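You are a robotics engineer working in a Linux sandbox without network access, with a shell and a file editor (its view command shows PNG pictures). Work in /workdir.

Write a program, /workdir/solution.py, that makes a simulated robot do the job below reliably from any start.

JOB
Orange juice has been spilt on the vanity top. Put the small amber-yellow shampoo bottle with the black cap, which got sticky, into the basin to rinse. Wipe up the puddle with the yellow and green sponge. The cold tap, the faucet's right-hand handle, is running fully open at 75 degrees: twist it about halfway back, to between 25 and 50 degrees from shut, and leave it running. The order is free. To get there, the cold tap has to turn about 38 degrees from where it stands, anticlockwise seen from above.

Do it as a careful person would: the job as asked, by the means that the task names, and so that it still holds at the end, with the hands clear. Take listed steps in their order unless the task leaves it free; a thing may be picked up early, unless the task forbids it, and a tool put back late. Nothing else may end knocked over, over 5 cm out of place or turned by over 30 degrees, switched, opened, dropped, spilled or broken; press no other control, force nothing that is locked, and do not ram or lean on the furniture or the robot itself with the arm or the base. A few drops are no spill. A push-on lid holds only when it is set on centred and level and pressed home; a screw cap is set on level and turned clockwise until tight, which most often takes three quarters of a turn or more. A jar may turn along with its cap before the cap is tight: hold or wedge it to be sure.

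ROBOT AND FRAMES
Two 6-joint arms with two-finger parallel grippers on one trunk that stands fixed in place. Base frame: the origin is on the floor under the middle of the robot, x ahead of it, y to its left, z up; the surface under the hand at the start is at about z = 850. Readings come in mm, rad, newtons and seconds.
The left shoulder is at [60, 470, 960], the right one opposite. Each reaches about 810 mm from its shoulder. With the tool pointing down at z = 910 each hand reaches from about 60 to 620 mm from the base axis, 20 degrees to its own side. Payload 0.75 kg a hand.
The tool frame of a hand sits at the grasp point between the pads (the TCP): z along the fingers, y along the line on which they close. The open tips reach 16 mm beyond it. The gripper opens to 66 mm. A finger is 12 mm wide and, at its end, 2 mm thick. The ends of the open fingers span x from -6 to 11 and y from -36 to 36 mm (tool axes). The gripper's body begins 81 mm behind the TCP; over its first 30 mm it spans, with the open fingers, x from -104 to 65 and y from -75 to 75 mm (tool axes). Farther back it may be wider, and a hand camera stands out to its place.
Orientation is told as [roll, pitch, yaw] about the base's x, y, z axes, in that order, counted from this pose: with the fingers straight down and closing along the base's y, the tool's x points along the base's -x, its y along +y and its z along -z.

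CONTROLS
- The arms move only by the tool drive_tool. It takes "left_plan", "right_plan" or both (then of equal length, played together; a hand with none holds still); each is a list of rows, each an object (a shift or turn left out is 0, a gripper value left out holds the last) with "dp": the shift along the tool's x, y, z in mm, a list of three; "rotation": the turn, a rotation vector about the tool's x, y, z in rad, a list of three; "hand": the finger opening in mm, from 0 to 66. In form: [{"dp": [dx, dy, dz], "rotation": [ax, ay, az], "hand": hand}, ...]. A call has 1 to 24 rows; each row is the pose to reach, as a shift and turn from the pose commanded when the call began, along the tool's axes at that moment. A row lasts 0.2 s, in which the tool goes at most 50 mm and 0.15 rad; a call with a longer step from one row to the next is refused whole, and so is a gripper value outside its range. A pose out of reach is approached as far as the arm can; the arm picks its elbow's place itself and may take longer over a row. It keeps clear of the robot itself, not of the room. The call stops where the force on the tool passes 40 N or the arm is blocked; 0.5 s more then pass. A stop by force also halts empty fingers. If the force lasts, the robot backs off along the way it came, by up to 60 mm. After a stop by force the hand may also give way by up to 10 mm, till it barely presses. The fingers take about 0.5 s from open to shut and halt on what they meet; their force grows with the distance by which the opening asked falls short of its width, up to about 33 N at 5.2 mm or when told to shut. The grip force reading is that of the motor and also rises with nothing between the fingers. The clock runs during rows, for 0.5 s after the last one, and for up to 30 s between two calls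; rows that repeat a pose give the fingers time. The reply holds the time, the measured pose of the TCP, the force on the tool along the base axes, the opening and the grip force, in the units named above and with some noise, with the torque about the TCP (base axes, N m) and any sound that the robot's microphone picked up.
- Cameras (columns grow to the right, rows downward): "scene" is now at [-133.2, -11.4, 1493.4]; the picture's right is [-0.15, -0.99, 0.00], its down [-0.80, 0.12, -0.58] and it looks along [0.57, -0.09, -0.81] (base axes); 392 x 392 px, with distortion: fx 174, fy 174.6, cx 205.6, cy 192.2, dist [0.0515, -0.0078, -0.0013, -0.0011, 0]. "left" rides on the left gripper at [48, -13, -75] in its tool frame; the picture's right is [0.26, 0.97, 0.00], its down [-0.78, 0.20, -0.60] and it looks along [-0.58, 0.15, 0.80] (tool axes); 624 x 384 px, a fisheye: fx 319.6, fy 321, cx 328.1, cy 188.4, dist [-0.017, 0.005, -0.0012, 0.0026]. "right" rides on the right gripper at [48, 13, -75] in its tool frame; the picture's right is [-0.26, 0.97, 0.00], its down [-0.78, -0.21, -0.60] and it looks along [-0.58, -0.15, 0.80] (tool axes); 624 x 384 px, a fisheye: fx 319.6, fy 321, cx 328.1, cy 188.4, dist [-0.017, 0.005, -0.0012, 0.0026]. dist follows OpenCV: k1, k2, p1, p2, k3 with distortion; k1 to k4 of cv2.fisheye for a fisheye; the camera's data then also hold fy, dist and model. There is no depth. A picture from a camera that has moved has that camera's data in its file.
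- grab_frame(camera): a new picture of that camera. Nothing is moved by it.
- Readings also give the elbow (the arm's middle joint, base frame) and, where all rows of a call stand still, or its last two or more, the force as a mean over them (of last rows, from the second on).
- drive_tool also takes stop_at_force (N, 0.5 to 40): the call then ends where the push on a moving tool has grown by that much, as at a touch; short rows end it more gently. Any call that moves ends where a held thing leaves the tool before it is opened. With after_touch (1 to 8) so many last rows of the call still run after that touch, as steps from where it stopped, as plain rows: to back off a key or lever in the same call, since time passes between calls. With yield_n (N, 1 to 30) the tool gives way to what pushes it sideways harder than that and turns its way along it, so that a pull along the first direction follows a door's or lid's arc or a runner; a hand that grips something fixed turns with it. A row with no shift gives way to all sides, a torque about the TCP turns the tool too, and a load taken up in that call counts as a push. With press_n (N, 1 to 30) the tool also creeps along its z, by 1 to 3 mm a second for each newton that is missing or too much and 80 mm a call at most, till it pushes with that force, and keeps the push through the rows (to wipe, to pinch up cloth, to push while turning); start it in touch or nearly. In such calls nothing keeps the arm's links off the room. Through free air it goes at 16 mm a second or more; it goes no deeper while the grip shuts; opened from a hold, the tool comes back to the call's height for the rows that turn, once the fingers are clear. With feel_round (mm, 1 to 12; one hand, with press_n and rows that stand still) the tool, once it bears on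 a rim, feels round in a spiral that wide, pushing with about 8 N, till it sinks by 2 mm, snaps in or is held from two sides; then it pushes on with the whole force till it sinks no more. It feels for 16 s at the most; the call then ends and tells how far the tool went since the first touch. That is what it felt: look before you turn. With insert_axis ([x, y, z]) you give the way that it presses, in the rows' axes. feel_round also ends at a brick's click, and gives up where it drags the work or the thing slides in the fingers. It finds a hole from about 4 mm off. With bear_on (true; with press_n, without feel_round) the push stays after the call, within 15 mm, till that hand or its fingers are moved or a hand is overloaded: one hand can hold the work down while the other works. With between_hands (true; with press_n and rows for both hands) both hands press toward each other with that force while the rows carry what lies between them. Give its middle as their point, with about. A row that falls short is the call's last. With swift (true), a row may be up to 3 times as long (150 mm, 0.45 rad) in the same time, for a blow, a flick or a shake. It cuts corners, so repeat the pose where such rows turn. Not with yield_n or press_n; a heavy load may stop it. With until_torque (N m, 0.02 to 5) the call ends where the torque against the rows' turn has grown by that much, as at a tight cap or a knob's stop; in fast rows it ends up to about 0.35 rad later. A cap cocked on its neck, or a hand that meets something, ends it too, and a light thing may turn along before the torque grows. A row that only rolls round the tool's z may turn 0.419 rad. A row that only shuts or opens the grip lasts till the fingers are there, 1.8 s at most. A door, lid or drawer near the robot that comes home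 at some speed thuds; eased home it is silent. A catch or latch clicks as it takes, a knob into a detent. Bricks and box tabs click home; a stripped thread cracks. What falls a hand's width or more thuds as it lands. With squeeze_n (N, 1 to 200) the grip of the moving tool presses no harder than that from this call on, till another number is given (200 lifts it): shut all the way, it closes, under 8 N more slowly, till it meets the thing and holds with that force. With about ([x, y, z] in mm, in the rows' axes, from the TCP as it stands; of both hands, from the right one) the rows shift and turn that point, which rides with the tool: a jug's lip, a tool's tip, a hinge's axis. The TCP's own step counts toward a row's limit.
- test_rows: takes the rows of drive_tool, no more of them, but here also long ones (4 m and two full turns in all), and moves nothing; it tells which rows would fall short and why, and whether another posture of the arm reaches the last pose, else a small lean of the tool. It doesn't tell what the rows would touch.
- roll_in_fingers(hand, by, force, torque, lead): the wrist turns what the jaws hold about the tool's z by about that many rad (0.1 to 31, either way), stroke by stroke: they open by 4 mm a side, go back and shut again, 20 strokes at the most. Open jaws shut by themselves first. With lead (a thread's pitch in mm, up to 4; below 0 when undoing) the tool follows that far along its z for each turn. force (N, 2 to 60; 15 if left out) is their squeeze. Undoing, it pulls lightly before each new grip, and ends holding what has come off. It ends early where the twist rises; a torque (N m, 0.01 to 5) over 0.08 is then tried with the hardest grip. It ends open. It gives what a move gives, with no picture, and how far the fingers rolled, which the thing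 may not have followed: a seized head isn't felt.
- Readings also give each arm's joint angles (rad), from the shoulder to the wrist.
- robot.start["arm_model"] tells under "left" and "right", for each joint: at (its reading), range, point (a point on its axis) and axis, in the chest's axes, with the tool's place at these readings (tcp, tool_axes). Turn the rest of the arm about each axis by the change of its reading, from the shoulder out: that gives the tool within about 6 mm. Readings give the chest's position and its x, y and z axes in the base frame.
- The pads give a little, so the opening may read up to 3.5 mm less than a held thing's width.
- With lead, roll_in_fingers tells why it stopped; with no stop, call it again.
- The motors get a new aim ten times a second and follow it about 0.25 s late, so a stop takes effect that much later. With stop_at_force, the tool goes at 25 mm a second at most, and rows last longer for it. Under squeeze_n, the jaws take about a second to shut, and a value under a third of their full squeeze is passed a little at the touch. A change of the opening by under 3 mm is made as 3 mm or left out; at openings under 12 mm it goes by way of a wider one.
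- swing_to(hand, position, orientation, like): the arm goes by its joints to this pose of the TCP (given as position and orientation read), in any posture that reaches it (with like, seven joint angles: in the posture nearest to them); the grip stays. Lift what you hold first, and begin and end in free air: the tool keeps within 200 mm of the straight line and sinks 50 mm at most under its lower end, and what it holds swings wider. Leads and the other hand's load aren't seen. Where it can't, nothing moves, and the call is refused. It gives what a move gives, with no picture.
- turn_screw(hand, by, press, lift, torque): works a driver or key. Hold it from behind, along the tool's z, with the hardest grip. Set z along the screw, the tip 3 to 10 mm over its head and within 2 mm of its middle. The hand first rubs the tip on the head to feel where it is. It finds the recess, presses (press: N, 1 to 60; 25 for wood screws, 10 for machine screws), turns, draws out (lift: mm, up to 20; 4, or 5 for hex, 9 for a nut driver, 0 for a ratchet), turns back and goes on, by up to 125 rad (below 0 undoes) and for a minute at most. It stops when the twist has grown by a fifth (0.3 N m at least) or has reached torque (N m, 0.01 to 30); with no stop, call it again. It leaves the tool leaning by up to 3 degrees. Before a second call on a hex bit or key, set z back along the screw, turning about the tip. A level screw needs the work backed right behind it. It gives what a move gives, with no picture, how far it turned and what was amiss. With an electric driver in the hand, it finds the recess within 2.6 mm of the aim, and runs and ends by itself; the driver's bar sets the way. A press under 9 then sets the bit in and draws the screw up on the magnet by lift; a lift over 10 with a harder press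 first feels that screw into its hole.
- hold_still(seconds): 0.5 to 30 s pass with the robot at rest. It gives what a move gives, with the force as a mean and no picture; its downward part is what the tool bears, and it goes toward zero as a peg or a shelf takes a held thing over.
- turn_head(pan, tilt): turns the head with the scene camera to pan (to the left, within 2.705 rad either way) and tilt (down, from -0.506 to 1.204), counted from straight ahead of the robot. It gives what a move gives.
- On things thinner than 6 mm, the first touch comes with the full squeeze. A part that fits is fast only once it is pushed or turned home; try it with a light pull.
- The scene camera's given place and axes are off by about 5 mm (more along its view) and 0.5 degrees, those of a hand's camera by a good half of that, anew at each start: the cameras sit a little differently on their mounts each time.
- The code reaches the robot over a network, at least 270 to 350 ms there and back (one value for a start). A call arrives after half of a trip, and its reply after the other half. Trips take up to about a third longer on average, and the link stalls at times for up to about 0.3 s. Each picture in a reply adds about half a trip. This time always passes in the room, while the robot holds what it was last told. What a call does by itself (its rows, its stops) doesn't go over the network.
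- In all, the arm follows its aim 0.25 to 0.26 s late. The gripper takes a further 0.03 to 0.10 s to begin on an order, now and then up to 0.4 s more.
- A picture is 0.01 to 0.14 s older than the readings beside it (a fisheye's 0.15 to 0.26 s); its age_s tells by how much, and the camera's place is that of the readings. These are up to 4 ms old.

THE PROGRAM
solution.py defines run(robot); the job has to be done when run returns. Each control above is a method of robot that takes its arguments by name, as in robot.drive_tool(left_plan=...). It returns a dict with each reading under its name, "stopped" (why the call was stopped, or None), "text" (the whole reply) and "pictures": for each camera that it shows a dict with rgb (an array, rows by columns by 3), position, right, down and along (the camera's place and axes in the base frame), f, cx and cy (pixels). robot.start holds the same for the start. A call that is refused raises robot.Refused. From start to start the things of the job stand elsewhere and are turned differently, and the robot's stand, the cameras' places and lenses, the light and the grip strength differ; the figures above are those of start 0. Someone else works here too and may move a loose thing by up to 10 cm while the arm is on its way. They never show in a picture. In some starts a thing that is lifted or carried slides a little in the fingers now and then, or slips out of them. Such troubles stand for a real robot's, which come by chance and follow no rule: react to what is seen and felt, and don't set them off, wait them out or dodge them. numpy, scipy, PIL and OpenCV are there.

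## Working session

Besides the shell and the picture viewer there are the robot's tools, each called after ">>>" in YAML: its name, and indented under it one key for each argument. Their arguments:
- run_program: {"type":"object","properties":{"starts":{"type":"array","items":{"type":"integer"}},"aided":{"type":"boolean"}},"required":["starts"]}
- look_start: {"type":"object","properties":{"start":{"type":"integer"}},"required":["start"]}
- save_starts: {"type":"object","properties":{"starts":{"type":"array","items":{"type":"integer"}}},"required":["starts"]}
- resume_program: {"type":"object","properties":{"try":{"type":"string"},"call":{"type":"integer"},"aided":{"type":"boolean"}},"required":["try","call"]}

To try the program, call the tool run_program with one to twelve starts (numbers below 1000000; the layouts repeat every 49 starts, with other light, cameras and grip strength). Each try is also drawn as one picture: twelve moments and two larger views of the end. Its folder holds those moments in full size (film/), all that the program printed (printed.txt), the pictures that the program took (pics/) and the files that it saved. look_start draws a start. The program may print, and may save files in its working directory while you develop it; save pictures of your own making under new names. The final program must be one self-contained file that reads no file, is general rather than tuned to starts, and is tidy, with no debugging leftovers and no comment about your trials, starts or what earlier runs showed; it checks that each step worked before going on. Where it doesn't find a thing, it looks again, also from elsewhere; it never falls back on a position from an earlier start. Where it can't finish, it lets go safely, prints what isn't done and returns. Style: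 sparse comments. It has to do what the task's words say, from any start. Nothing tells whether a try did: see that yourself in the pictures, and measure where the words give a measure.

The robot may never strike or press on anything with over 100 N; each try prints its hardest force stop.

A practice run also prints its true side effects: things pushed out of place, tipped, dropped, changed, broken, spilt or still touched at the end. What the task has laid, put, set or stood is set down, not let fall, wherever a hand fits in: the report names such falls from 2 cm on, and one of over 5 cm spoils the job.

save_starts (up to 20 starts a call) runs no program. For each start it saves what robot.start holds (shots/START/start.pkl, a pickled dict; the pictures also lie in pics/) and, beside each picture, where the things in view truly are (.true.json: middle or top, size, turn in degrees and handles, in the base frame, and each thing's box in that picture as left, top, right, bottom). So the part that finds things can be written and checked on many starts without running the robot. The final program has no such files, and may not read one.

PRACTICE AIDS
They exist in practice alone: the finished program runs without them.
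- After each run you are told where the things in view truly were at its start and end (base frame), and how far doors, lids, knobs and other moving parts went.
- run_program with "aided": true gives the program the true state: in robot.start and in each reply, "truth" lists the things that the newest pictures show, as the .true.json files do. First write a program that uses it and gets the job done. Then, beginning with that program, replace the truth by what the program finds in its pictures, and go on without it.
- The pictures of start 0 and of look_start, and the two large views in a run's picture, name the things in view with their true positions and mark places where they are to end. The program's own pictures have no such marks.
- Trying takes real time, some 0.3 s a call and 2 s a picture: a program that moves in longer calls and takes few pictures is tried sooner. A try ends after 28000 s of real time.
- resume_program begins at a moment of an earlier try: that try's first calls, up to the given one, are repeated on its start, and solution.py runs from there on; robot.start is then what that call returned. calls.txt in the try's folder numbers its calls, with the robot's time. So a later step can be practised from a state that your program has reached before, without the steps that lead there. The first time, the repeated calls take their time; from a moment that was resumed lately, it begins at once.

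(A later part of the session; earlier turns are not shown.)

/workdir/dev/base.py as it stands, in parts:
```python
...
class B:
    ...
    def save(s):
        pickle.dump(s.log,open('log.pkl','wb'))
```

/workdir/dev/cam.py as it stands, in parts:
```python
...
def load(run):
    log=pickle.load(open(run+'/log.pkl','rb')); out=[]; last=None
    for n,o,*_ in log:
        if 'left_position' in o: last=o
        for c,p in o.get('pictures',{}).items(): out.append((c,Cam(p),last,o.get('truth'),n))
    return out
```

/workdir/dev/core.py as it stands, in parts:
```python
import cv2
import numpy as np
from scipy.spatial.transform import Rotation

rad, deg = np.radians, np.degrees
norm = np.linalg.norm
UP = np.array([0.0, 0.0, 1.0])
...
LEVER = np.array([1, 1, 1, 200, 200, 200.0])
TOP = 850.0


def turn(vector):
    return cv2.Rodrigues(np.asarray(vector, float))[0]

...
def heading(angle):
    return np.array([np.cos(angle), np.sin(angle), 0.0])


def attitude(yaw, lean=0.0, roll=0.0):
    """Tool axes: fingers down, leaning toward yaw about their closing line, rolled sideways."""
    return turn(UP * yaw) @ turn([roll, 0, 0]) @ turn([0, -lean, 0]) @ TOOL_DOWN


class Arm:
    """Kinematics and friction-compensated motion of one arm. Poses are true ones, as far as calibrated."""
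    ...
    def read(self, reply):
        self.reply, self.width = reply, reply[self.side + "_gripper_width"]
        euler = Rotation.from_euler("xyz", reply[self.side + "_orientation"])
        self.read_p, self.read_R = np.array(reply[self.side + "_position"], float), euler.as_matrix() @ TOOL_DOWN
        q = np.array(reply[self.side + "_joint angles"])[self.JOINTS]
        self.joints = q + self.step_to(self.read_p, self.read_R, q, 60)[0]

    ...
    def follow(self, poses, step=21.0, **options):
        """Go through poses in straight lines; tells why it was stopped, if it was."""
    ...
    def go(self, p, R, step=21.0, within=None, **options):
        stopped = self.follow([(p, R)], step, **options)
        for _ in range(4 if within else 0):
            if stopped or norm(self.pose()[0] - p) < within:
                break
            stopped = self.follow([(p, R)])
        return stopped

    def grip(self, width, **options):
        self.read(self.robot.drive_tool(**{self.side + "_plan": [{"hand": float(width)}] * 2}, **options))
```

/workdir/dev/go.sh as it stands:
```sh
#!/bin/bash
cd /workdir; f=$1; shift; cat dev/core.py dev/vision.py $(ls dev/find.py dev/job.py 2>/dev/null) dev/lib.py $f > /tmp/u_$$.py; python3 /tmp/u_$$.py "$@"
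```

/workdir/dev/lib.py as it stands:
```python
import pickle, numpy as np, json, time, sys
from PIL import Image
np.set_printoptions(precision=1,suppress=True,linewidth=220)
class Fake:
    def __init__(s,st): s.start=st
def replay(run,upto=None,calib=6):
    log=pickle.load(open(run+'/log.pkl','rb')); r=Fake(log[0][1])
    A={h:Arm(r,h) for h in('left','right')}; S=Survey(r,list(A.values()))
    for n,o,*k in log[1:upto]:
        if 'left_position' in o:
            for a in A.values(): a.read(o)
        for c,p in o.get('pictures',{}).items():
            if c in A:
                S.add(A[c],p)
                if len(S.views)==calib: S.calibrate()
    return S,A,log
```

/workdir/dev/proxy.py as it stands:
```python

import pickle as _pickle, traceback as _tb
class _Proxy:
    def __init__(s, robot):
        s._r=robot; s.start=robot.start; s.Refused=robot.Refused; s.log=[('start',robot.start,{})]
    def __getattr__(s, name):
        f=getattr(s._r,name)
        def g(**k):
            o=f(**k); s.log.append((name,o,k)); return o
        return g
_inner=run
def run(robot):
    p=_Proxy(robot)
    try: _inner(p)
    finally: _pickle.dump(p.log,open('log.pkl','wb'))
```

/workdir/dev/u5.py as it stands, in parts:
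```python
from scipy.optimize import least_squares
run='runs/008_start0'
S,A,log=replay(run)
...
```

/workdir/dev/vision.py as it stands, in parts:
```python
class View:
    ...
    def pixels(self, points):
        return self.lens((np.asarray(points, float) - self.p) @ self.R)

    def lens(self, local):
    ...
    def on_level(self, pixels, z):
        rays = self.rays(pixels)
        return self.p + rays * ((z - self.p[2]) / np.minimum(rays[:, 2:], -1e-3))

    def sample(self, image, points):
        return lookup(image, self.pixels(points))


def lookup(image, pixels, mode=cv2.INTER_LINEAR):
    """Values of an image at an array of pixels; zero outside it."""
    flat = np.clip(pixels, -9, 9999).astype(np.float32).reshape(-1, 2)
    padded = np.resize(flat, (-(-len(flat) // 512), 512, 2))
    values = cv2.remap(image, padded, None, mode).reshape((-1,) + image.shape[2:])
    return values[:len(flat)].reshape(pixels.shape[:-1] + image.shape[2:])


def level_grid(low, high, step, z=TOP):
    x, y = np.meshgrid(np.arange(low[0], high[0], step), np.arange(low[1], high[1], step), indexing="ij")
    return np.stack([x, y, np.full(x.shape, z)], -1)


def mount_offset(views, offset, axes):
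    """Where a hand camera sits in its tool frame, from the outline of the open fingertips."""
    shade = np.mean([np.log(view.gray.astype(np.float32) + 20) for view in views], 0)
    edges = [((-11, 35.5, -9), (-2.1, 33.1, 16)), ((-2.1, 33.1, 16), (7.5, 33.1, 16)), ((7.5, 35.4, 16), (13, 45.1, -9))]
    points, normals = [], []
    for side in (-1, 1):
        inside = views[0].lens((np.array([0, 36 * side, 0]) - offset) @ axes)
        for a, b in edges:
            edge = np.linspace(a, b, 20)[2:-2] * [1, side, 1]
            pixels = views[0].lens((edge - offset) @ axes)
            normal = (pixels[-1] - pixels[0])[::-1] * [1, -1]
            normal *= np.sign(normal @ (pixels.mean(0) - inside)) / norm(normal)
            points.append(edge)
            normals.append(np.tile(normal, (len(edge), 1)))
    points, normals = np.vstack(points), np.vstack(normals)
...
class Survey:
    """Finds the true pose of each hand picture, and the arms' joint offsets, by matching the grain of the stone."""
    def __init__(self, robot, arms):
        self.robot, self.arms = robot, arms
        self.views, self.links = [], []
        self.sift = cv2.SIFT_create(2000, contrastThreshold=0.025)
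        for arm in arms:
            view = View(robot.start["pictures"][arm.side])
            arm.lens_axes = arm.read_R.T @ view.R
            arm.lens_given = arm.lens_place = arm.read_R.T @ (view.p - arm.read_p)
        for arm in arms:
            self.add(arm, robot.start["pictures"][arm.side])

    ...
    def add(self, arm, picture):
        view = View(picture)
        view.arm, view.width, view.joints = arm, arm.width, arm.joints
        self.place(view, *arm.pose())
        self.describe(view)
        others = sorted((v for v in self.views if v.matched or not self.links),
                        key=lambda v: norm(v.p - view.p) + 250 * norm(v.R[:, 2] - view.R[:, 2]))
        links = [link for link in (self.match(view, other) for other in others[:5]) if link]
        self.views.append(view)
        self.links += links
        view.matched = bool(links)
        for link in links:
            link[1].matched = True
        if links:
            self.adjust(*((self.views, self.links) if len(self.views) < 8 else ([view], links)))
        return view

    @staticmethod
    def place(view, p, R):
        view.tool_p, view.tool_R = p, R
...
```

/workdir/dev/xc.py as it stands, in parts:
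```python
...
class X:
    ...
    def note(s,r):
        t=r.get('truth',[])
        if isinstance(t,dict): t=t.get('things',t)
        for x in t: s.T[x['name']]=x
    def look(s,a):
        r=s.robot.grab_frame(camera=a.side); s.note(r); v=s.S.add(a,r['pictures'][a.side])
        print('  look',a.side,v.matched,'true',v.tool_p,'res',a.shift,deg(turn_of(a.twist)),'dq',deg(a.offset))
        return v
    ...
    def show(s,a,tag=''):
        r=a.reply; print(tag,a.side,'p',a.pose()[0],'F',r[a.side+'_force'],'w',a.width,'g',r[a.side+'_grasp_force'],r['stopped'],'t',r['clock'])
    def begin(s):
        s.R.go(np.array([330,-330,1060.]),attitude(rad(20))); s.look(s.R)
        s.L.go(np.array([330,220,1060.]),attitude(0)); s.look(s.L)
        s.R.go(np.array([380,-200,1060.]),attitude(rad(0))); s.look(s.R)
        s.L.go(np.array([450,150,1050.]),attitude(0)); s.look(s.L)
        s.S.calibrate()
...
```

View /tmp/m.png

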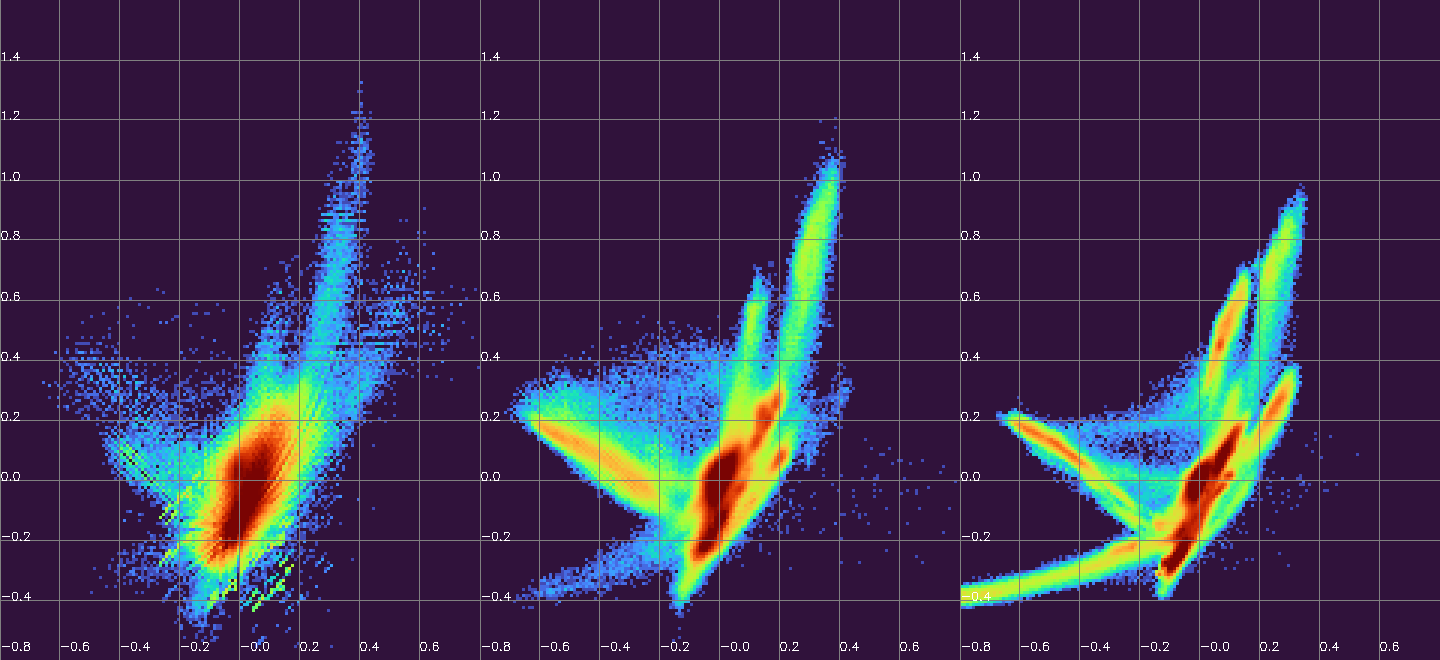

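```bash
cd /workdir && python3 - <<'E'
s=open('dev/vision.py').read()
s=s.replace('''    def sample(self, image, points):
        return lookup(image, self.pixels(points))
''','''    def sample(self, image, points):
        return lookup(image, self.pixels(points))

    def classify(self, stone):
        """Masks of the colours that matter, judged against the stone's own colour."""
        self.red, self.warm, self.light = np.moveaxis(tint(cv2.GaussianBlur(self.rgb, (0, 0), 1)) - stone, -1, 0)
        red, warm, light = self.red, self.warm, self.light
        self.green = mask((red < -0.2) & (warm > -0.16))
        self.amber = mask((warm > 0.42) & (red > 0.07 + 0.16 * warm) & (red < 0.15 + 0.35 * warm))
        self.yellow = mask((warm > 0.28) & (red > -0.08) & (red <= 0.07 + 0.16 * warm) & (light > -0.5))
        self.juice = mask((red > 0.16) & (warm > 0) & (warm < 0.45) & (light > -0.15))
        self.white = mask((warm < -0.04) & (red > -0.2) & (light > 0.2), 5)
        shade = mask((cv2.GaussianBlur(light, (0, 0), 1.5) < -0.6) & (self.green + self.amber == 0), 13)
        self.clear = cv2.erode(1 - shade, np.ones((9, 9)), borderValue=0)


def tint(rgb):
    red, green, blue = np.moveaxis(np.log(rgb.astype(np.float32) + 6), -1, 0)
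    return np.stack([red - green, green - blue, green], -1)


def mask(condition, size=3):
    return cv2.morphologyEx(condition.astype(np.float32), cv2.MORPH_OPEN, np.ones((size, size)))


def blobs(image, least):
    """Index arrays (row, column) of an image's connected patches, largest first."""
    _, labels, stats, _ = cv2.connectedComponentsWithStats((image > 0.5).astype(np.uint8))
    order = 1 + np.argsort(-stats[1:, cv2.CC_STAT_AREA])
    return [np.argwhere(labels == i) for i in order[:12] if stats[i, cv2.CC_STAT_AREA] >= least]
''')
s=s.replace('''            arm.lens_given = arm.lens_place = arm.read_R.T @ (view.p - arm.read_p)
''','''            arm.lens_given = arm.lens_place = arm.read_R.T @ (view.p - arm.read_p)
            arm.stone = np.array([0.02, 0.2, 4.6], np.float32)
''')
s=s.replace('''else ([view], links)))
''','''else ([view], links)))
            spots = view.lens(np.vstack([link[2] for link in links]))
            arm.stone = np.median(tint(lookup(cv2.blur(view.rgb, (7, 7)), spots)), 0)
        view.classify(arm.stone)
''')
open('dev/vision.py','w').write(s)
E
cat > dev/find.py <<'E'


def find_sponge(view):
    """Middle (on the top) and heading of the sponge lying green side up, and the share of it that is seen."""
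    best = None
    for blob in blobs(view.green, 150)[:3]:
        middle = view.on_level(blob.mean(0)[::-1], TOP + 29)[0]
        if norm(middle - view.p) > 600:
            continue
        grid = level_grid(middle - 100, middle + 100, 2, TOP + 29)
        green = view.sample(view.green, grid)
        evidence = green - view.sample(view.clear * (1 - view.green), grid)
        offsets = level_grid([-60, -60], [61, 61], 2, 0)
        for angle in rad(np.arange(-90, 90, 5)):
            shape = (sponge_outline(offsets, angle) < 0).astype(np.float32)
            scores = cv2.filter2D(evidence, -1, shape / shape.sum(), borderType=cv2.BORDER_CONSTANT)
            at = np.unravel_index(np.argmax(scores), scores.shape)
            if scores[at] > max(0.4, 0.85 * green.sum() / shape.sum(), best[0] if best else 0):
                best = scores[at], grid[at], angle
    if not best:
        return None
    seen, middle, angle = best
    edge = np.argwhere((view.green > cv2.erode(view.green, np.ones((3, 3)))) & (view.clear > 0))[:, ::-1]
    levels = np.array([view.on_level(edge, TOP + height) for height in (26, 31)])
    levels = levels[:, np.abs(sponge_outline(levels[0] - middle, angle)) < 10]

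    def misfit(x):
        gaps = sponge_outline(levels - middle - [x[0], x[1], 0], angle + x[2] / 50).min(0)
        return np.r_[gaps - x[3], 0.2 * x[:3], 3 * x[3]]

    x = least_squares(misfit, np.zeros(4), loss="cauchy").x
    return Thing(np.r_[middle[:2] + x[:2], TOP], heading(angle + x[2] / 50), seen)


def sponge_outline(offsets, angle):
    sides = np.abs(offsets @ np.array([heading(angle), heading(angle + np.pi / 2)]).T) - SPONGE / 2 + 7
    return norm(np.maximum(sides, 0), axis=-1) + np.minimum(sides.max(-1), 0) - 7


def bottle_scores(view, middles, axes):
    """How well the picture fits bottles with these middles and axes; 1 is a perfect fit."""
    middles, axes = np.broadcast_arrays(middles, axes)
    side = np.cross(axes, middles - view.p)
    side /= norm(side, axis=1, keepdims=True)
    frames = np.stack([axes, side, np.cross(axes, side)], 1)

    def band(heights, radius, angles, image):
        h, a = (part.ravel() for part in np.meshgrid(heights, rad(angles)))
        points = np.c_[h - 44, radius * np.sin(a), radius * np.cos(a)]
        return view.sample(image, middles[:, None] + points @ frames).mean(1)

    front = np.arange(-80, 81, 20)
    amber = (band([3, 6], 15.5, front, view.amber) + band([58, 62, 66], 15.5, front, view.amber)) / 2
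    body = band(np.arange(14, 52, 7), 15.5, front, view.body)
    cap = band([77, 82, 87], 11.5, front, view.cap) / 2 + band([89], 8, np.arange(0, 360, 30), view.cap) / 2
    around = band(np.arange(2, 68, 6), 19, [-90, 90], view.amber) + band([-4], 16, front, view.amber) / 2
    stray = band([77, 82, 87], 11.5, front, view.amber)
    return 0.5 * amber + 0.25 * body + 0.25 * cap - 0.5 * around - 0.25 * stray


def fit_bottle(view, middle, axis, shifts, turns):
    """Climb to the best fit, moving the bottle only along the given shifts and about the given turns."""
    steps = np.indices((3,) * (len(shifts) + len(turns))).reshape(len(shifts) + len(turns), -1).T - 1.0
    for size in (4, 4, 4, 2, 2, 2, 1, 1, 0.5):
        middles = middle + size * steps[:, :len(shifts)] @ shifts
        axes = axis + size / 40 * np.cross(steps[:, len(shifts):] @ turns, axis)
        axes /= norm(axes, axis=1, keepdims=True)
        scores = bottle_scores(view, middles, axes)
        best = np.argmax(scores - 1e-4 * np.abs(steps).sum(1))
        middle, axis = middles[best], axes[best]
    return Thing(middle, axis, scores[best])


def find_bottle(view, floor=TOP):
    """The bottle standing or lying on a level floor."""
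    found, level = [], np.eye(3)[:2]
    patches = blobs(view.amber, 25)[:4]
    spots = np.vstack([patch[np.linspace(0, len(patch) - 1, 9).astype(int), ::-1] for patch in patches] or [[0, 0]])
    around = level_grid([-12, -12], [13, 13], 6, 0).reshape(-1, 3)
    standing = np.vstack([view.on_level(spots, floor + height) for height in (5, 35, 62)])
    standing[:, 2] = floor + 44
    middles = (standing[:, None] + around).reshape(-1, 3)
    found.append(fit_bottle(view, middles[np.argmax(bottle_scores(view, middles, UP))], UP, level, np.zeros((0, 3))))
    axes = np.array([heading(a) for a in rad(np.arange(0, 360, 15))])
    middles = (view.on_level(spots, floor + 16)[:, None, None] + np.array([-20, 0, 20, 38])[:, None, None] * axes)
    middles, axes = (part.reshape(-1, 3) for part in np.broadcast_arrays(middles, axes))
    best = np.argmax(bottle_scores(view, middles, axes))
    found.append(fit_bottle(view, middles[best], axes[best], level, UP[None]))
    best = max(found, key=lambda thing: thing.fit)
    return best if best.fit > 0.5 and norm(best.middle - view.p) < 600 else None
E
python3 - <<'E'
s=open('/workdir/dev/core.py').read()
s=s.replace('import cv2\n','from collections import namedtuple\n\nimport cv2\n').replace('from scipy.spatial','from scipy.optimize import least_squares\nfrom scipy.spatial')
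s=s.replace('TOP = 850.0\n','TOP = 850.0\nSPONGE = np.array([96.0, 66.0])\n\nThing = namedtuple("Thing", "middle axis fit")\n')
open('/workdir/dev/core.py','w').write(s)
s=open('/workdir/dev/vision.py').read()
s=s.replace('''        shade = mask(''','''        self.body = np.maximum(self.amber, mask((light > -0.1) & (warm < 0.42), 3) * 0.8)
        self.cap = mask((light < 0.15) & (red > 0.04 + 0.3 * warm) & (warm < 0.3), 3)
        shade = mask(''')
open('/workdir/dev/vision.py','w').write(s)
E
cat > dev/u10.py <<'E'
tiles=[]
def draw(v,sp,b):
    im=v.rgb.copy()
    if sp:
        n=np.cross(UP,sp.axis); pts=[sp.middle+UP*29+a*48*sp.axis+c*33*n for a,c in((1,1),(1,-1),(-1,-1),(-1,1))]
        for i in range(4): cv2.polylines(im,[v.pixels(np.linspace(pts[i],pts[i-1],8)).round().astype(np.int32)],False,(255,0,255))
    if b:
        e1=np.cross(b.axis,[.3,.5,.1]); e1/=norm(e1); e2=np.cross(b.axis,e1); a=np.linspace(0,6.283,20)[:,None]
        for h,r in((0,16),(66,16),(89,12)): cv2.polylines(im,[v.pixels(b.middle+(h-44)*b.axis+r*(np.cos(a)*e1+np.sin(a)*e2)).round().astype(np.int32)],False,(0,255,255))
    return im[::-1,::-1]
if __name__=='__main__' and len(sys.argv)==1:
  for s in range(30):
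    st=pickle.load(open(f'shots/{s}/start.pkl','rb')); r=Fake(st); A=[Arm(r,h) for h in('left','right')]; S=Survey(r,A)
    T={x['name']:x for x in json.load(open(f'shots/{s}/pics/000_scene.true.json'))['things']}
    for v in S.views:
        t=time.time(); sp=find_sponge(v); t1=time.time(); b=find_bottle(v)
        print(s,v.arm.side[0],'%.2f %.2f'%(t1-t,time.time()-t1),sp and ((sp.middle-T['sponge']['centre'])[:2],round(float(sp.fit),2)),b and (b.middle-T['small shampoo bottle']['centre'],b.axis,round(float(b.fit),2)))
        if v.arm.side=='right' and s<12: tiles.append(np.hstack([draw(v,sp,b)[120:,150:500],(np.stack([v.amber,v.body,v.cap],-1)*255).astype(np.uint8)[::-1,::-1][120:,150:500]]))
  Image.fromarray(np.vstack([np.hstack(tiles[i:i+3]) for i in range(0,12,3)])).save('/tmp/m.png')
E
dev/go.sh dev/u10.py | sed 's/array//g'
```

```text
0 l 0.09 0.05 None None
0 r 0.10 0.08 (([6.6, 5.3]), 0.96) (([11. ,  1.3,  1. ]), ([0., 0., 1.]), 0.91)
1 l 0.05 0.02 None None
1 r 0.05 0.03 (([11.4,  1.2]), 0.63) (([25.8, -2.1,  1. ]), ([0., 0., 1.]), 0.91)
2 l 0.05 0.05 None (([ 2.8, -6.3,  1. ]), ([0., 0., 1.]), 0.62)
2 r 0.05 0.03 (([ 4.6, -2.1]), 0.95) (([ 5.5, -2.6,  1. ]), ([0., 0., 1.]), 0.73)
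3 l 0.05 0.02 (([ 8. , -3.8]), 0.89) None
3 r 0.05 0.05 (([ 8.7, -3. ]), 0.98) None
4 l 0.05 0.03 (([ 7.6, -1.2]), 0.87) (([ 6.8, -2.8,  1. ]), ([0., 0., 1.]), 0.51)
4 r 0.05 0.03 (([ 7.9, -0.3]), 0.54) (([ 9.8, -2.7,  1. ]), ([0., 0., 1.]), 0.77)
5 l 0.05 0.03 (([-6.6,  4.1]), 0.57) None
5 r 0.05 0.03 (([-6.2,  3. ]), 0.92) (([-7.9,  2.5,  1. ]), ([0., 0., 1.]), 0.63)
6 l 0.05 0.02 None None
6 r 0.06 0.04 (([-2.3,  0.4]), 0.64) None
7 l 0.00 0.03 None (([ 0.2, -4.1,  1. ]), ([0., 0., 1.]), 0.82)
7 r 0.05 0.05 (([ 0.3, -3.4]), 0.96) (([ 1.9, -2. ,  1. ]), ([0., 0., 1.]), 0.85)
8 l 0.06 0.03 (([-9.3,  3.4]), 0.92) None
8 r 0.05 0.03 (([-8.4,  3.1]), 0.89) (([-8.6,  0.2,  1. ]), ([0., 0., 1.]), 0.8)
9 l 0.06 0.02 None None
9 r 0.05 0.03 (([-6.3,  9.6]), 0.88) (([4.8, 3.2, 1. ]), ([0., 0., 1.]), 0.59)
10 l 0.04 0.03 None (([-3.8,  0.3,  1. ]), ([0., 0., 1.]), 0.8)
10 r 0.05 0.03 (([-1.8, -2.3]), 0.92) (([-0.3,  2.6,  1. ]), ([0., 0., 1.]), 0.66)
11 l 0.05 0.03 (([3.3, 0. ]), 0.78) (([-58. , 172.7, -27. ]), ([-0.4,  0.9,  0. ]), 0.55)
11 r 0.05 0.05 (([ 4.3, -0.3]), 0.86) (([12.1, -1. ,  1. ]), ([0., 0., 1.]), 0.7)
12 l 0.05 0.03 (([-3.3, -6. ]), 0.98) None
12 r 0.05 0.05 (([-2.8, -5.3]), 0.97) None
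13 l 0.05 0.02 None None
13 r 0.05 0.03 (([-7.5, -1.3]), 0.89) (([-53.9, -13.6, -27. ]), ([-1. , -0.2,  0. ]), 0.53)
14 l 0.06 0.03 (([6.9, 1.9]), 0.78) (([ 44.3,  23.7, -27. ]), ([0.9, 0.4, 0. ]), 0.53)
14 r 0.05 0.02 (([7.6, 1.9]), 0.84) None
15 l 0.05 0.05 (([ 0.1, -0.7]), 0.77) (([-1.9, -5.2,  1. ]), ([0., 0., 1.]), 0.54)
15 r 0.05 0.05 (([ 0.3, -0.4]), 0.94) (([-0.2, -3.2,  1. ]), ([0., 0., 1.]), 0.71)
16 l 0.04 0.05 None (([-3.2, -0.2,  1. ]), ([0., 0., 1.]), 0.66)
16 r 0.05 0.05 (([-3.9,  3.2]), 0.91) (([-0.5,  1.9,  1. ]), ([0., 0., 1.]), 0.69)
17 l 0.05 0.06 None None
17 r 0.05 0.05 (([ 2.3, -1.4]), 0.94) (([ 6.5, -3.7,  1. ]), ([0., 0., 1.]), 0.73)
18 l 0.05 0.03 None (([  0.2,   7.3, -27. ]), ([-0.4,  0.9,  0. ]), 0.51)
18 r 0.11 0.04 (([ 5. , -1.8]), 0.94) (([10.1, -5.9,  1. ]), ([0., 0., 1.]), 0.82)
19 l 0.05 0.03 None None
19 r 0.05 0.02 (([-5.4, -0.5]), 0.93) None
20 l 0.05 0.02 None None
20 r 0.05 0.02 (([1.6, 4.3]), 0.88) None
21 l 0.07 0.02 None None
21 r 0.06 0.03 (([-3.6, -1.3]), 0.95) (([-3.7,  0.3,  1. ]), ([0., 0., 1.]), 0.86)
22 l 0.00 0.03 None (([-0.1,  7.6,  1. ]), ([0., 0., 1.]), 0.63)
22 r 0.06 0.03 (([-5.5, 10.1]), 0.92) (([0.4, 8.2, 1. ]), ([0., 0., 1.]), 0.75)
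23 l 0.05 0.03 (([ 0.7, -0.1]), 0.9) (([ 30.5,   3.6, -27. ]), ([1., 0., 0.]), 0.58)
23 r 0.05 0.03 (([ 1.4, -0.1]), 0.93) (([ 6. , -0.6,  1. ]), ([0., 0., 1.]), 0.84)
24 l 0.06 0.03 (([-1. ,  1.7]), 0.93) (([-10.2,  12.6, -27. ]), ([-0.4,  0.9,  0. ]), 0.55)
24 r 0.05 0.03 (([-0.3,  2.4]), 0.77) (([-1.4,  0.7,  1. ]), ([0., 0., 1.]), 0.75)
25 l 0.05 0.05 None (([ 22.3,  17.9, -27. ]), ([0.9, 0.5, 0. ]), 0.58)
25 r 0.05 0.03 (([-5. , -2.3]), 0.93) (([-1. , -0.4,  1. ]), ([0., 0., 1.]), 0.82)
26 l 0.05 0.05 None (([ 5.2, -3.8,  1. ]), ([0., 0., 1.]), 0.75)
26 r 0.05 0.05 (([ 4.6, -1.4]), 0.76) (([ 7.3, -1.8,  1. ]), ([0., 0., 1.]), 0.67)
27 l 0.00 0.05 None (([  4.9,  21.7, -27. ]), ([ 0.9, -0.5,  0. ]), 0.54)
27 r 0.05 0.05 (([-1.8, -2.9]), 0.67) None
28 l 0.05 0.02 (([-2.9, -1. ]), 0.47) None
28 r 0.05 0.03 (([-0.6, -3.5]), 0.73) (([ 4.9, -8.4,  1. ]), ([0., 0., 1.]), 0.84)
29 l 0.05 0.02 (([-7.9,  3.4]), 0.93) None
29 r 0.05 0.03 (([-6.8,  0.7]), 0.9) (([-3.3,  2.8,  1. ]), ([0., 0., 1.]), 0.79)
```

View /tmp/m.png

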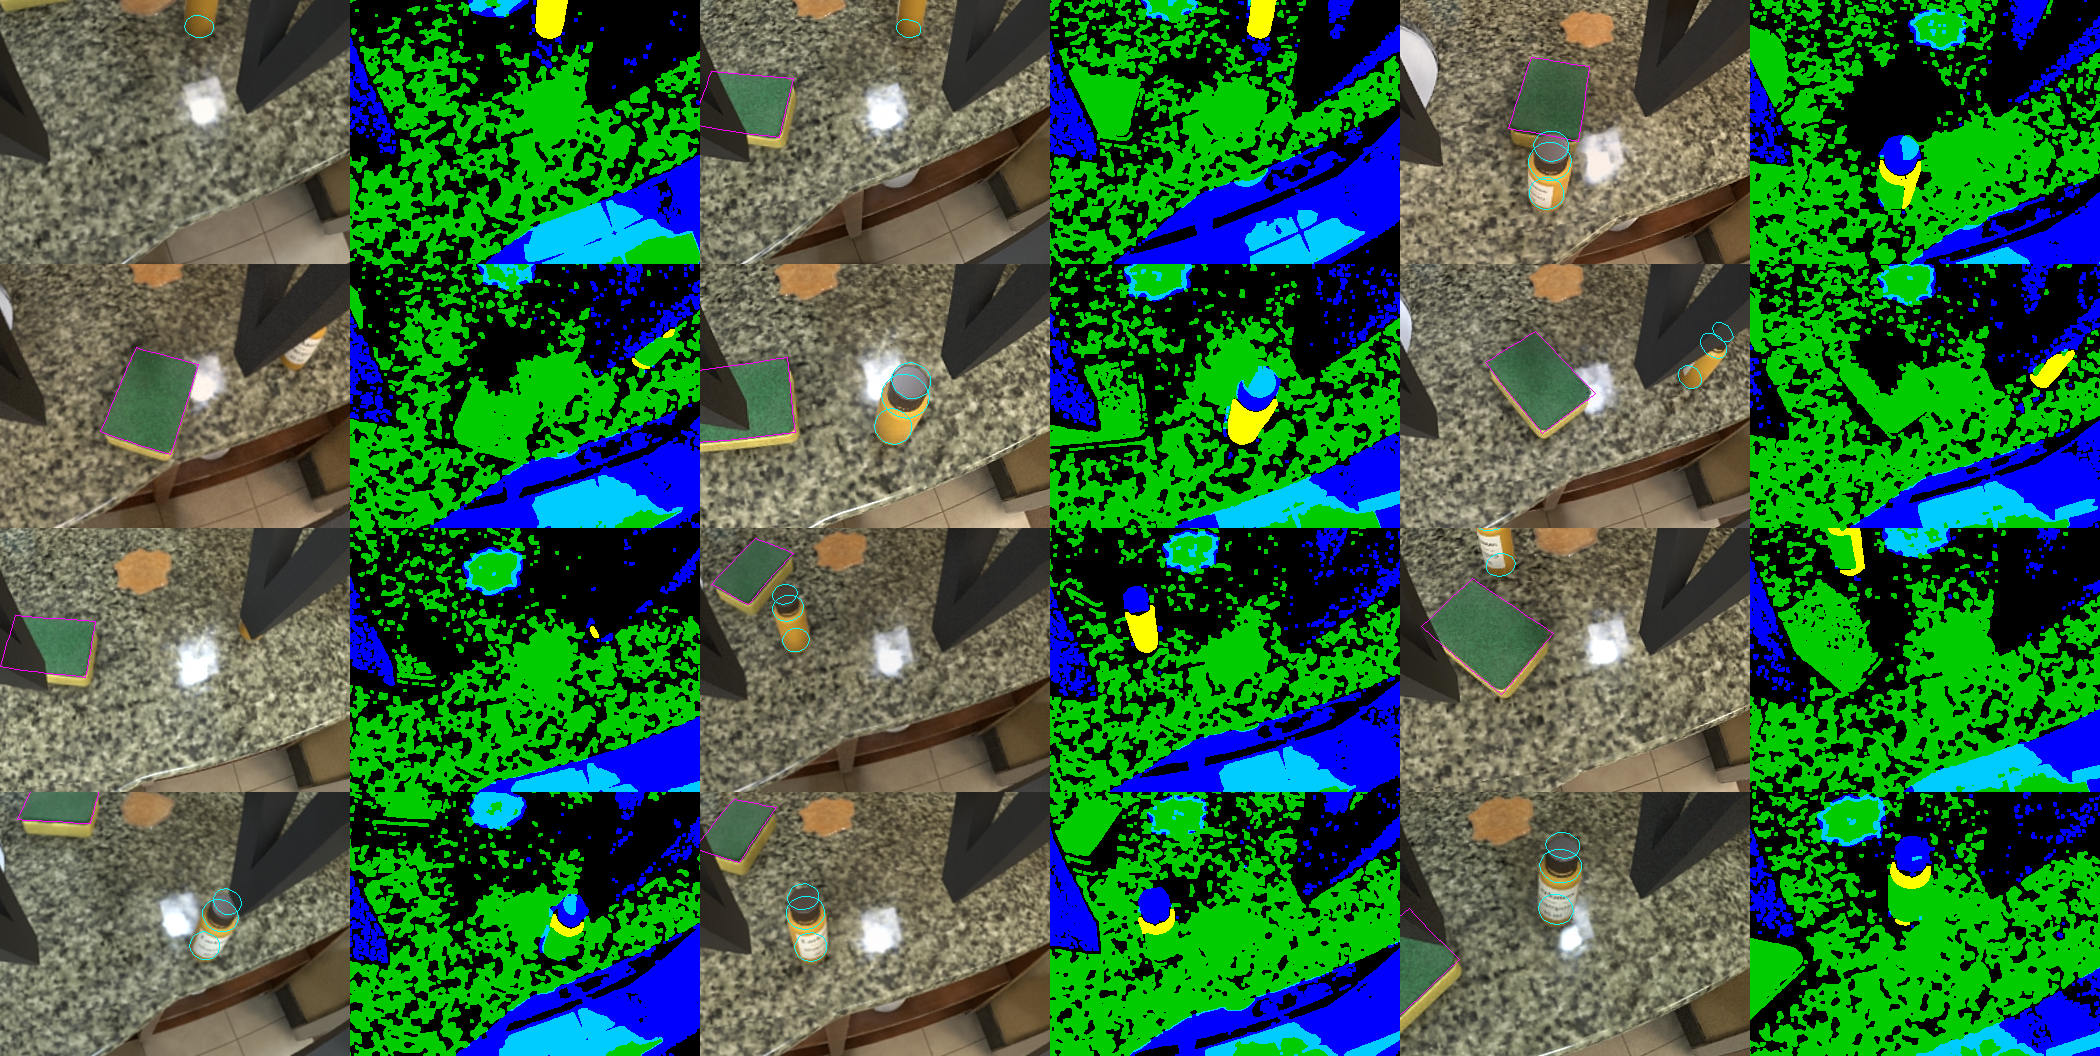

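```bash
cd /workdir && cat > dev/u11.py <<'E'
S,A,log=replay('runs/010_start3',upto=80)
ims=[]
for i in (4,6,7,8,13,14,15,16):
    v=S.views[i]; b=find_bottle(v); print(i,v.tool_p,b)
    c=np.array([366.5,-263.,850]) if i<10 else np.array([332.3,73,850.])
    w=c-v.p; w[2]=0; w/=norm(w); s=np.cross(UP,w)
    hh,aa=np.meshgrid(np.arange(100,-10,-.25),np.arange(-25,25,.25),indexing='ij')
    row=[]
    for front in (0,1):
        r=np.where(hh>72,12,16)
        g=c+hh[...,None]*UP-aa[...,None]*s-front*np.sqrt(np.maximum(r**2-aa**2,0))[...,None]*w
        im=v.sample(v.rgb,g).copy()
        for h in range(0,100,10): im[(100-h)*4,::3]=(0,255,255)
        for a in(-16,0,16): im[::3,(a+25)*4]=(0,255,255)
        row.append(im)
    ims.append(np.vstack(row))
Image.fromarray(np.hstack(ims)).save('/tmp/m.png')
E
dev/go.sh dev/u11.py
```

```text
4 [ 377.8 -197.8 1058. ] Thing(middle=array([ 370.5, -263.2,  894. ]), axis=array([0., 0., 1.]), fit=np.float32(0.6747703))
6 [ 364.7 -262.  1014.8] Thing(middle=array([ 399. , -283.8,  866. ]), axis=array([-0.1,  1. ,  0. ]), fit=np.float32(0.5396905))
7 [ 365.5 -261.8  963.9] Thing(middle=array([ 371.5, -258.9,  894. ]), axis=array([0., 0., 1.]), fit=np.float32(0.7843207))
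8 [ 364.4 -260.6  902. ] Thing(middle=array([ 371.2, -259.5,  894. ]), axis=array([0., 0., 1.]), fit=np.float32(0.8334038))
13 [330.   70.2 904. ] Thing(middle=array([333.4,  76.4, 894. ]), axis=array([0., 0., 1.]), fit=np.float32(0.80019164))
14 [ 328.6   72.3 1005.8] Thing(middle=array([334.3,  71.3, 894. ]), axis=array([0., 0., 1.]), fit=np.float32(0.69300133))
15 [328.8  70.4 966.3] Thing(middle=array([333.3,  72.5, 894. ]), axis=array([0., 0., 1.]), fit=np.float32(0.6814471))
16 [326.9  69.9 901.2] Thing(middle=array([333.4,  72.4, 894. ]), axis=array([0., 0., 1.]), fit=np.float32(0.71804106))
```

View /tmp/m.png

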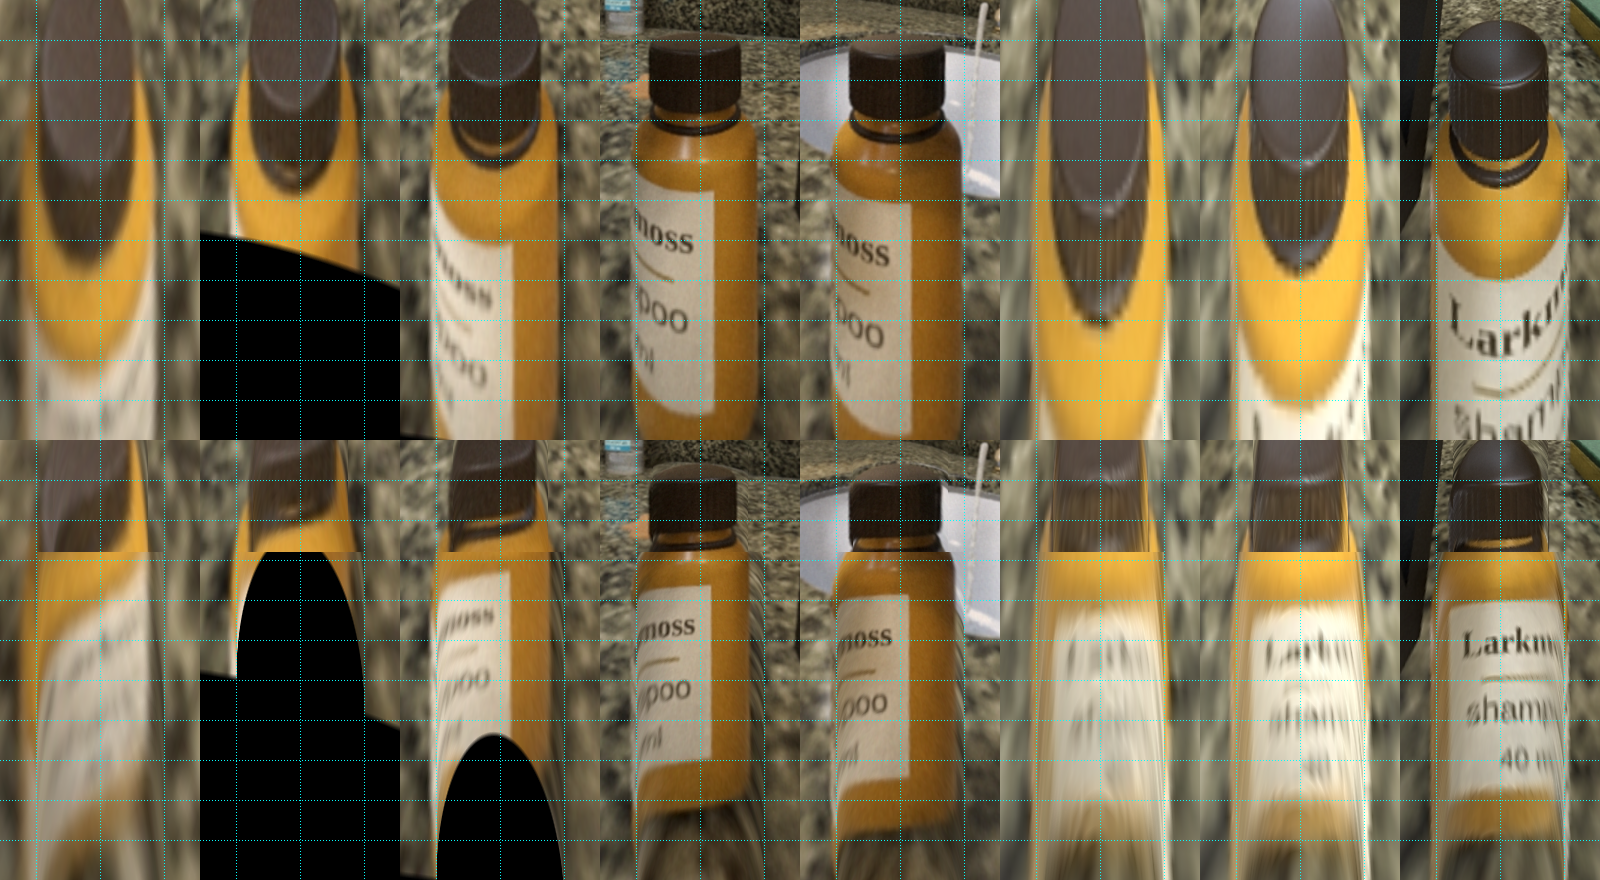

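```bash
cd /workdir && python3 - <<'E'
s=open('dev/find.py').read()
a=s.index('    front = np.arange(-80'); b=s.index('def fit_bottle')
s=s[:a]+'''    front, back = np.arange(-80, 81, 20), np.arange(100, 261, 20)
    amber = (band([3, 8], 15, front, view.amber) + 2 * band([61, 64, 67], 14.5, front, view.amber)) / 3
    body = band(np.arange(14, 58, 7), 15, front, view.body)
    cap = (band([77, 81, 85], 11, front, view.cap) + band([88], 10, back, view.cap)) / 2
    around = band(np.arange(2, 68, 6), 18, [-90, 90], view.amber) + band([-2], 16, front, view.amber) / 2
    stray = band([76, 80, 84], 11.5, front, view.amber) + band([89], 14, back, view.cap) / 2
    return 0.5 * amber + 0.25 * body + 0.25 * cap - 0.4 * around - 0.25 * stray


'''+s[b:]
open('dev/find.py','w').write(s)
E
dev/go.sh dev/u11.py
cat > dev/x5.py <<'E'
def run(robot):
    x=X(robot); x.begin(); R=x.R; L=x.L
    L.go(np.array([330,130,930.]),attitude(rad(-85),rad(40)))
    R.go(np.array([330,-110,1000.]),attitude(0)); sp=find_sponge(x.look(R)); home=sp.middle
    def side(): x.note(robot.grab_frame(camera='left'))
    def tr(tag):
        t=x.T['sponge']; print(tag,t['centre'],t['top_z'],[c[2] for c in t['corners']]); x.show(R)
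    for kind,w,lean,dyaw,depth in (('top',46,25,0,18),('top',46,25,90,18),('top',56,25,45,20),('side',66,25,0,22),('roll',66,25,0,22)):
        print('=====',kind,w,lean,dyaw,depth)
        yaw=(np.arctan2(sp.axis[1],sp.axis[0])+np.pi/2)%np.pi-np.pi/2+rad(dyaw); A=attitude(yaw,rad(lean)); tip=A@[2.5,0,16]
        R.grip(w); R.go(sp.middle+UP*50-tip,A,within=2); s2=find_sponge(x.look(R)); print(sp,s2); sp=s2 or sp
        g=sp.middle+UP*(32-depth)-tip
        if kind=='roll':
            n=np.cross(UP,heading(yaw))
            def pose(rho,dy,dz):
                B=attitude(yaw,rad(lean),rad(rho)); return sp.middle+n*(33+dy)+UP*(32+dz)-B@[2.5,33,16],B
            R.go(*pose(-14,6,12),within=2); R.go(*pose(-14,6,-10),step=8); x.look(R); side(); tr('first')
            R.go(*pose(-14,-4,-10),step=4); x.look(R); side(); tr('push')
            R.follow([pose(-7,-6,-8),pose(0,-7,-8),pose(0,-7,-depth)],step=4)
        else:
            if kind=='side': R.go(sp.middle+UP*38-tip,A,within=1); s2=find_sponge(x.look(R)); print(s2,R.pose()[0]+tip); g=(s2 or sp).middle+UP*(32-depth)-tip
            R.go(g,A,step=8)
        x.look(R); side(); tr('down')
        R.grip(0,squeeze_n=12); R.grip(0); R.grip(0); p=R.pose()[0]; x.look(R); tr('grip')
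        R.go(p+UP*35,A); x.look(R); side(); tr('lift')
        R.go(p,A,step=8); R.follow([(p+heading(yaw)*30,A),(p-heading(yaw)*10,A),(p+heading(yaw)*30,A)],step=12); x.look(R); side(); tr('stroke')
        R.go(p+UP*30,A); q=np.r_[(home-tip)[:2]+[15,0],p[2]+8]; R.go(q+UP*20,A); R.go(q,A,step=8); R.grip(66); R.grip(66); R.go(q+UP*50,A)
        R.go(np.array([330,-110,1000.]),attitude(0)); sp=find_sponge(x.look(R)); tr('free')
        if not sp: break
E
cat dev/core.py dev/vision.py dev/find.py dev/xc.py dev/x5.py dev/proxy.py > solution.py
```

```text
4 [ 377.8 -197.8 1058. ] Thing(middle=array([ 369.5, -261.7,  894. ]), axis=array([0., 0., 1.]), fit=np.float32(0.7825103))
6 [ 364.7 -262.  1014.8] Thing(middle=array([ 370.3, -259.8,  894. ]), axis=array([0., 0., 1.]), fit=np.float32(0.619073))
7 [ 365.5 -261.8  963.9] Thing(middle=array([ 370.9, -259.7,  894. ]), axis=array([0., 0., 1.]), fit=np.float32(0.8545253))
8 [ 364.4 -260.6  902. ] Thing(middle=array([ 370.7, -259.6,  894. ]), axis=array([0., 0., 1.]), fit=np.float32(0.9029407))
13 [330.   70.2 904. ] Thing(middle=array([332.2,  75.3, 894. ]), axis=array([0., 0., 1.]), fit=np.float32(0.87686455))
14 [ 328.6   72.3 1005.8] Thing(middle=array([333. ,  72.7, 894. ]), axis=array([0., 0., 1.]), fit=np.float32(0.7940165))
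15 [328.8  70.4 966.3] Thing(middle=array([332. ,  73.8, 894. ]), axis=array([0., 0., 1.]), fit=np.float32(0.7653234))
16 [326.9  69.9 901.2] Thing(middle=array([331.8,  73.5, 894. ]), axis=array([0., 0., 1.]), fit=np.float32(0.8257376))
```

>>> run_program:
  starts: [3]
  aided: true

```text
start 3: the program ran to its end; ended at 178 s after 119 calls; force stops 0; side effects: sponge is still touched; picture: runs/011_start3/film.png
truly, at the start (base frame, mm): small shampoo bottle middle [363.0, -263.0, 893.0], turned -128.0 degrees; basin top [513.0, 270.0, 682.0], turned -90.0 degrees; sponge middle [348.0, -92.0, 866.0]; cold tap middle [720.0, 210.0, 915.0], turned to 75.0 degrees (shut 0.0, open 75.0); lid middle [363.0, -263.0, 932.0], turned -128.0 degrees; drain stopper middle [513.0, 270.0, 694.0], slid to 0.0 (shut 0.0, open 10.0); sanitiser pump middle [763.0, 62.0, 1059.0], slid to -0.0 (shut 0.0, open 13.0)
truly, at the end (base frame, mm): small shampoo bottle middle [363.0, -263.0, 893.0], turned -128.0 degrees; basin top [513.0, 270.0, 682.0], turned -90.0 degrees; sponge middle [320.0, -103.0, 960.0]; cold tap middle [720.0, 210.0, 915.0], turned to 75.0 degrees (shut 0.0, open 75.0); lid middle [363.0, -263.0, 932.0], turned -128.0 degrees; drain stopper middle [513.0, 270.0, 694.0], slid to 0.0 (shut 0.0, open 10.0); hand sanitiser bottle middle [767.0, 61.0, 941.0], turned -98.0 degrees
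truly, parts that move: cold tap turns from 0 (shut) to 75 (open) degrees: 75 at the start, 75 to 75 on the way, 75 at the end; drain stopper slides from 0 (shut) to 10 (open) mm: 0 at the start, 0 to 0 on the way, 0 at the end; sanitiser pump slides from 0 (shut) to 13 (open) mm: -0 at the start, -0 to -0 on the way, -0 at the end; drain knob slides from 0 (shut) to 30 (open) mm: -0 at the start, -0 to -0 on the way, -0 at the end; hot tap turns from 0 (shut) to 75 (open) degrees: 0 at the start, 0 to 0 on the way, 0 at the end
ow 2 (right hand): the held thing left the tool; the commanded pose is now the measured one t 118.1
  look right True true [380.3 -88.3 883.7] res [ 0.2 -0.1  0.2] [ 0.   0.1 -0. ] dq [-0.2 -0.   0.1  1.5 -2.  -1.2]
stroke [372.0, -91.0, 867.0] 889.0 [877.0, 857.0, 863.0, 856.0]
 right p [380.3 -88.3 883.7] F [-11.8, -11.7, 6.1] w 0.0 g 5.9 None t 124.0
  look right True true [ 330.  -109.5 1002.1] res [-0.1 -0.2  0. ] [ 0.1  0.1 -0.1] dq [-0.2 -0.   0.1  1.5 -2.  -1.2]
free [363.0, -104.0, 866.0] 882.0 [853.0, 879.0, 853.0, 879.0]
 right p [ 330.  -109.5 1002.1] F [-10.5, -12.0, -6.1] w 65.6 g 0.0 None t 136.1
===== side 66 25 0 22
  look right True true [ 364.5 -100.7  914.4] res [ 0.5 -0.2 -0.3] [ 0.1 -0.3  0. ] dq [-0.2 -0.   0.1  1.5 -2.  -1.2]
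Thing(middle=array([ 368.4, -102.1,  850. ]), axis=array([ 0.9, -0.4,  0. ]), fit=np.float32(0.92653674)) Thing(middle=array([ 367.7, -101.5,  850. ]), axis=array([ 0.9, -0.4,  0. ]), fit=np.float32(0.8884316))
  look right True true [ 363.3 -100.3  904.6] res [ 0.2 -0.2  0.2] [ 0.1 -0.1 -0. ] dq [-0.2 -0.   0.1  1.5 -2.  -1.2]
Thing(middle=array([ 367.8, -101.5,  850. ]), axis=array([ 0.9, -0.4,  0. ]), fit=np.float32(0.94229674)) [ 367.4 -102.2  889.1]
  look right True true [363.7 -98.5 879.7] res [ 0.4 -0.1 -0.3] [ 0.1  0.  -0.1] dq [-0.2 -0.   0.1  1.5 -2.  -1.2]
down [363.0, -103.0, 866.0] 882.0 [879.0, 879.0, 853.0, 853.0]
 right p [363.7 -98.5 879.7] F [0.4, 3.1, 5.8] w 65.6 g 0.3 None t 149.5
  look right True true [365.1 -99.  879.5] res [-0.1 -0.   0. ] [ 0.1 -0.   0. ] dq [-0.2 -0.   0.1  1.5 -2.  -1.2]
grip [364.0, -103.0, 867.0] 883.0 [854.0, 855.0, 855.0, 854.0]
 right p [365.1 -99.  879.5] F [-0.9, -1.8, 5.2] w 30.2 g 10.4 None t 156.5
  look right True true [364.6 -99.2 911.2] res [-0.  -0.1  0.1] [ 0.1 -0.1 -0.2] dq [-0.2 -0.   0.1  1.5 -2.  -1.2]
lift [364.0, -103.0, 893.0] 913.0 [881.0, 883.0, 883.0, 882.0]
 right p [364.6 -99.2 911.2] F [4.6, 8.0, -4.5] w 27.6 g 10.3 None t 159.0
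  look right True true [ 393.1 -109.2  880.4] res [ 0.4 -0.5  0.2] [ 0.1 -0.  -0.1] dq [-0.2 -0.   0.1  1.5 -2.  -1.2]
stroke [392.0, -112.0, 867.0] 883.0 [854.0, 856.0, 856.0, 854.0]
 right p [ 393.1 -109.2  880.4] F [-10.5, -9.6, 5.3] w 27.8 g 10.7 None t 165.1
  look right True true [ 330.1 -109.1 1000.5] res [-0.2 -0.2  0.1] [0.1 0.2 0.1] dq [-0.2 -0.   0.1  1.5 -2.  -1.2]
free [320.0, -103.0, 960.0] 998.0 [944.0, 945.0, 976.0, 974.0]
 right p [ 330.1 -109.1 1000.5] F [0.4, 0.2, -8.4] w 66.0 g 0.0 None t 177.2
```

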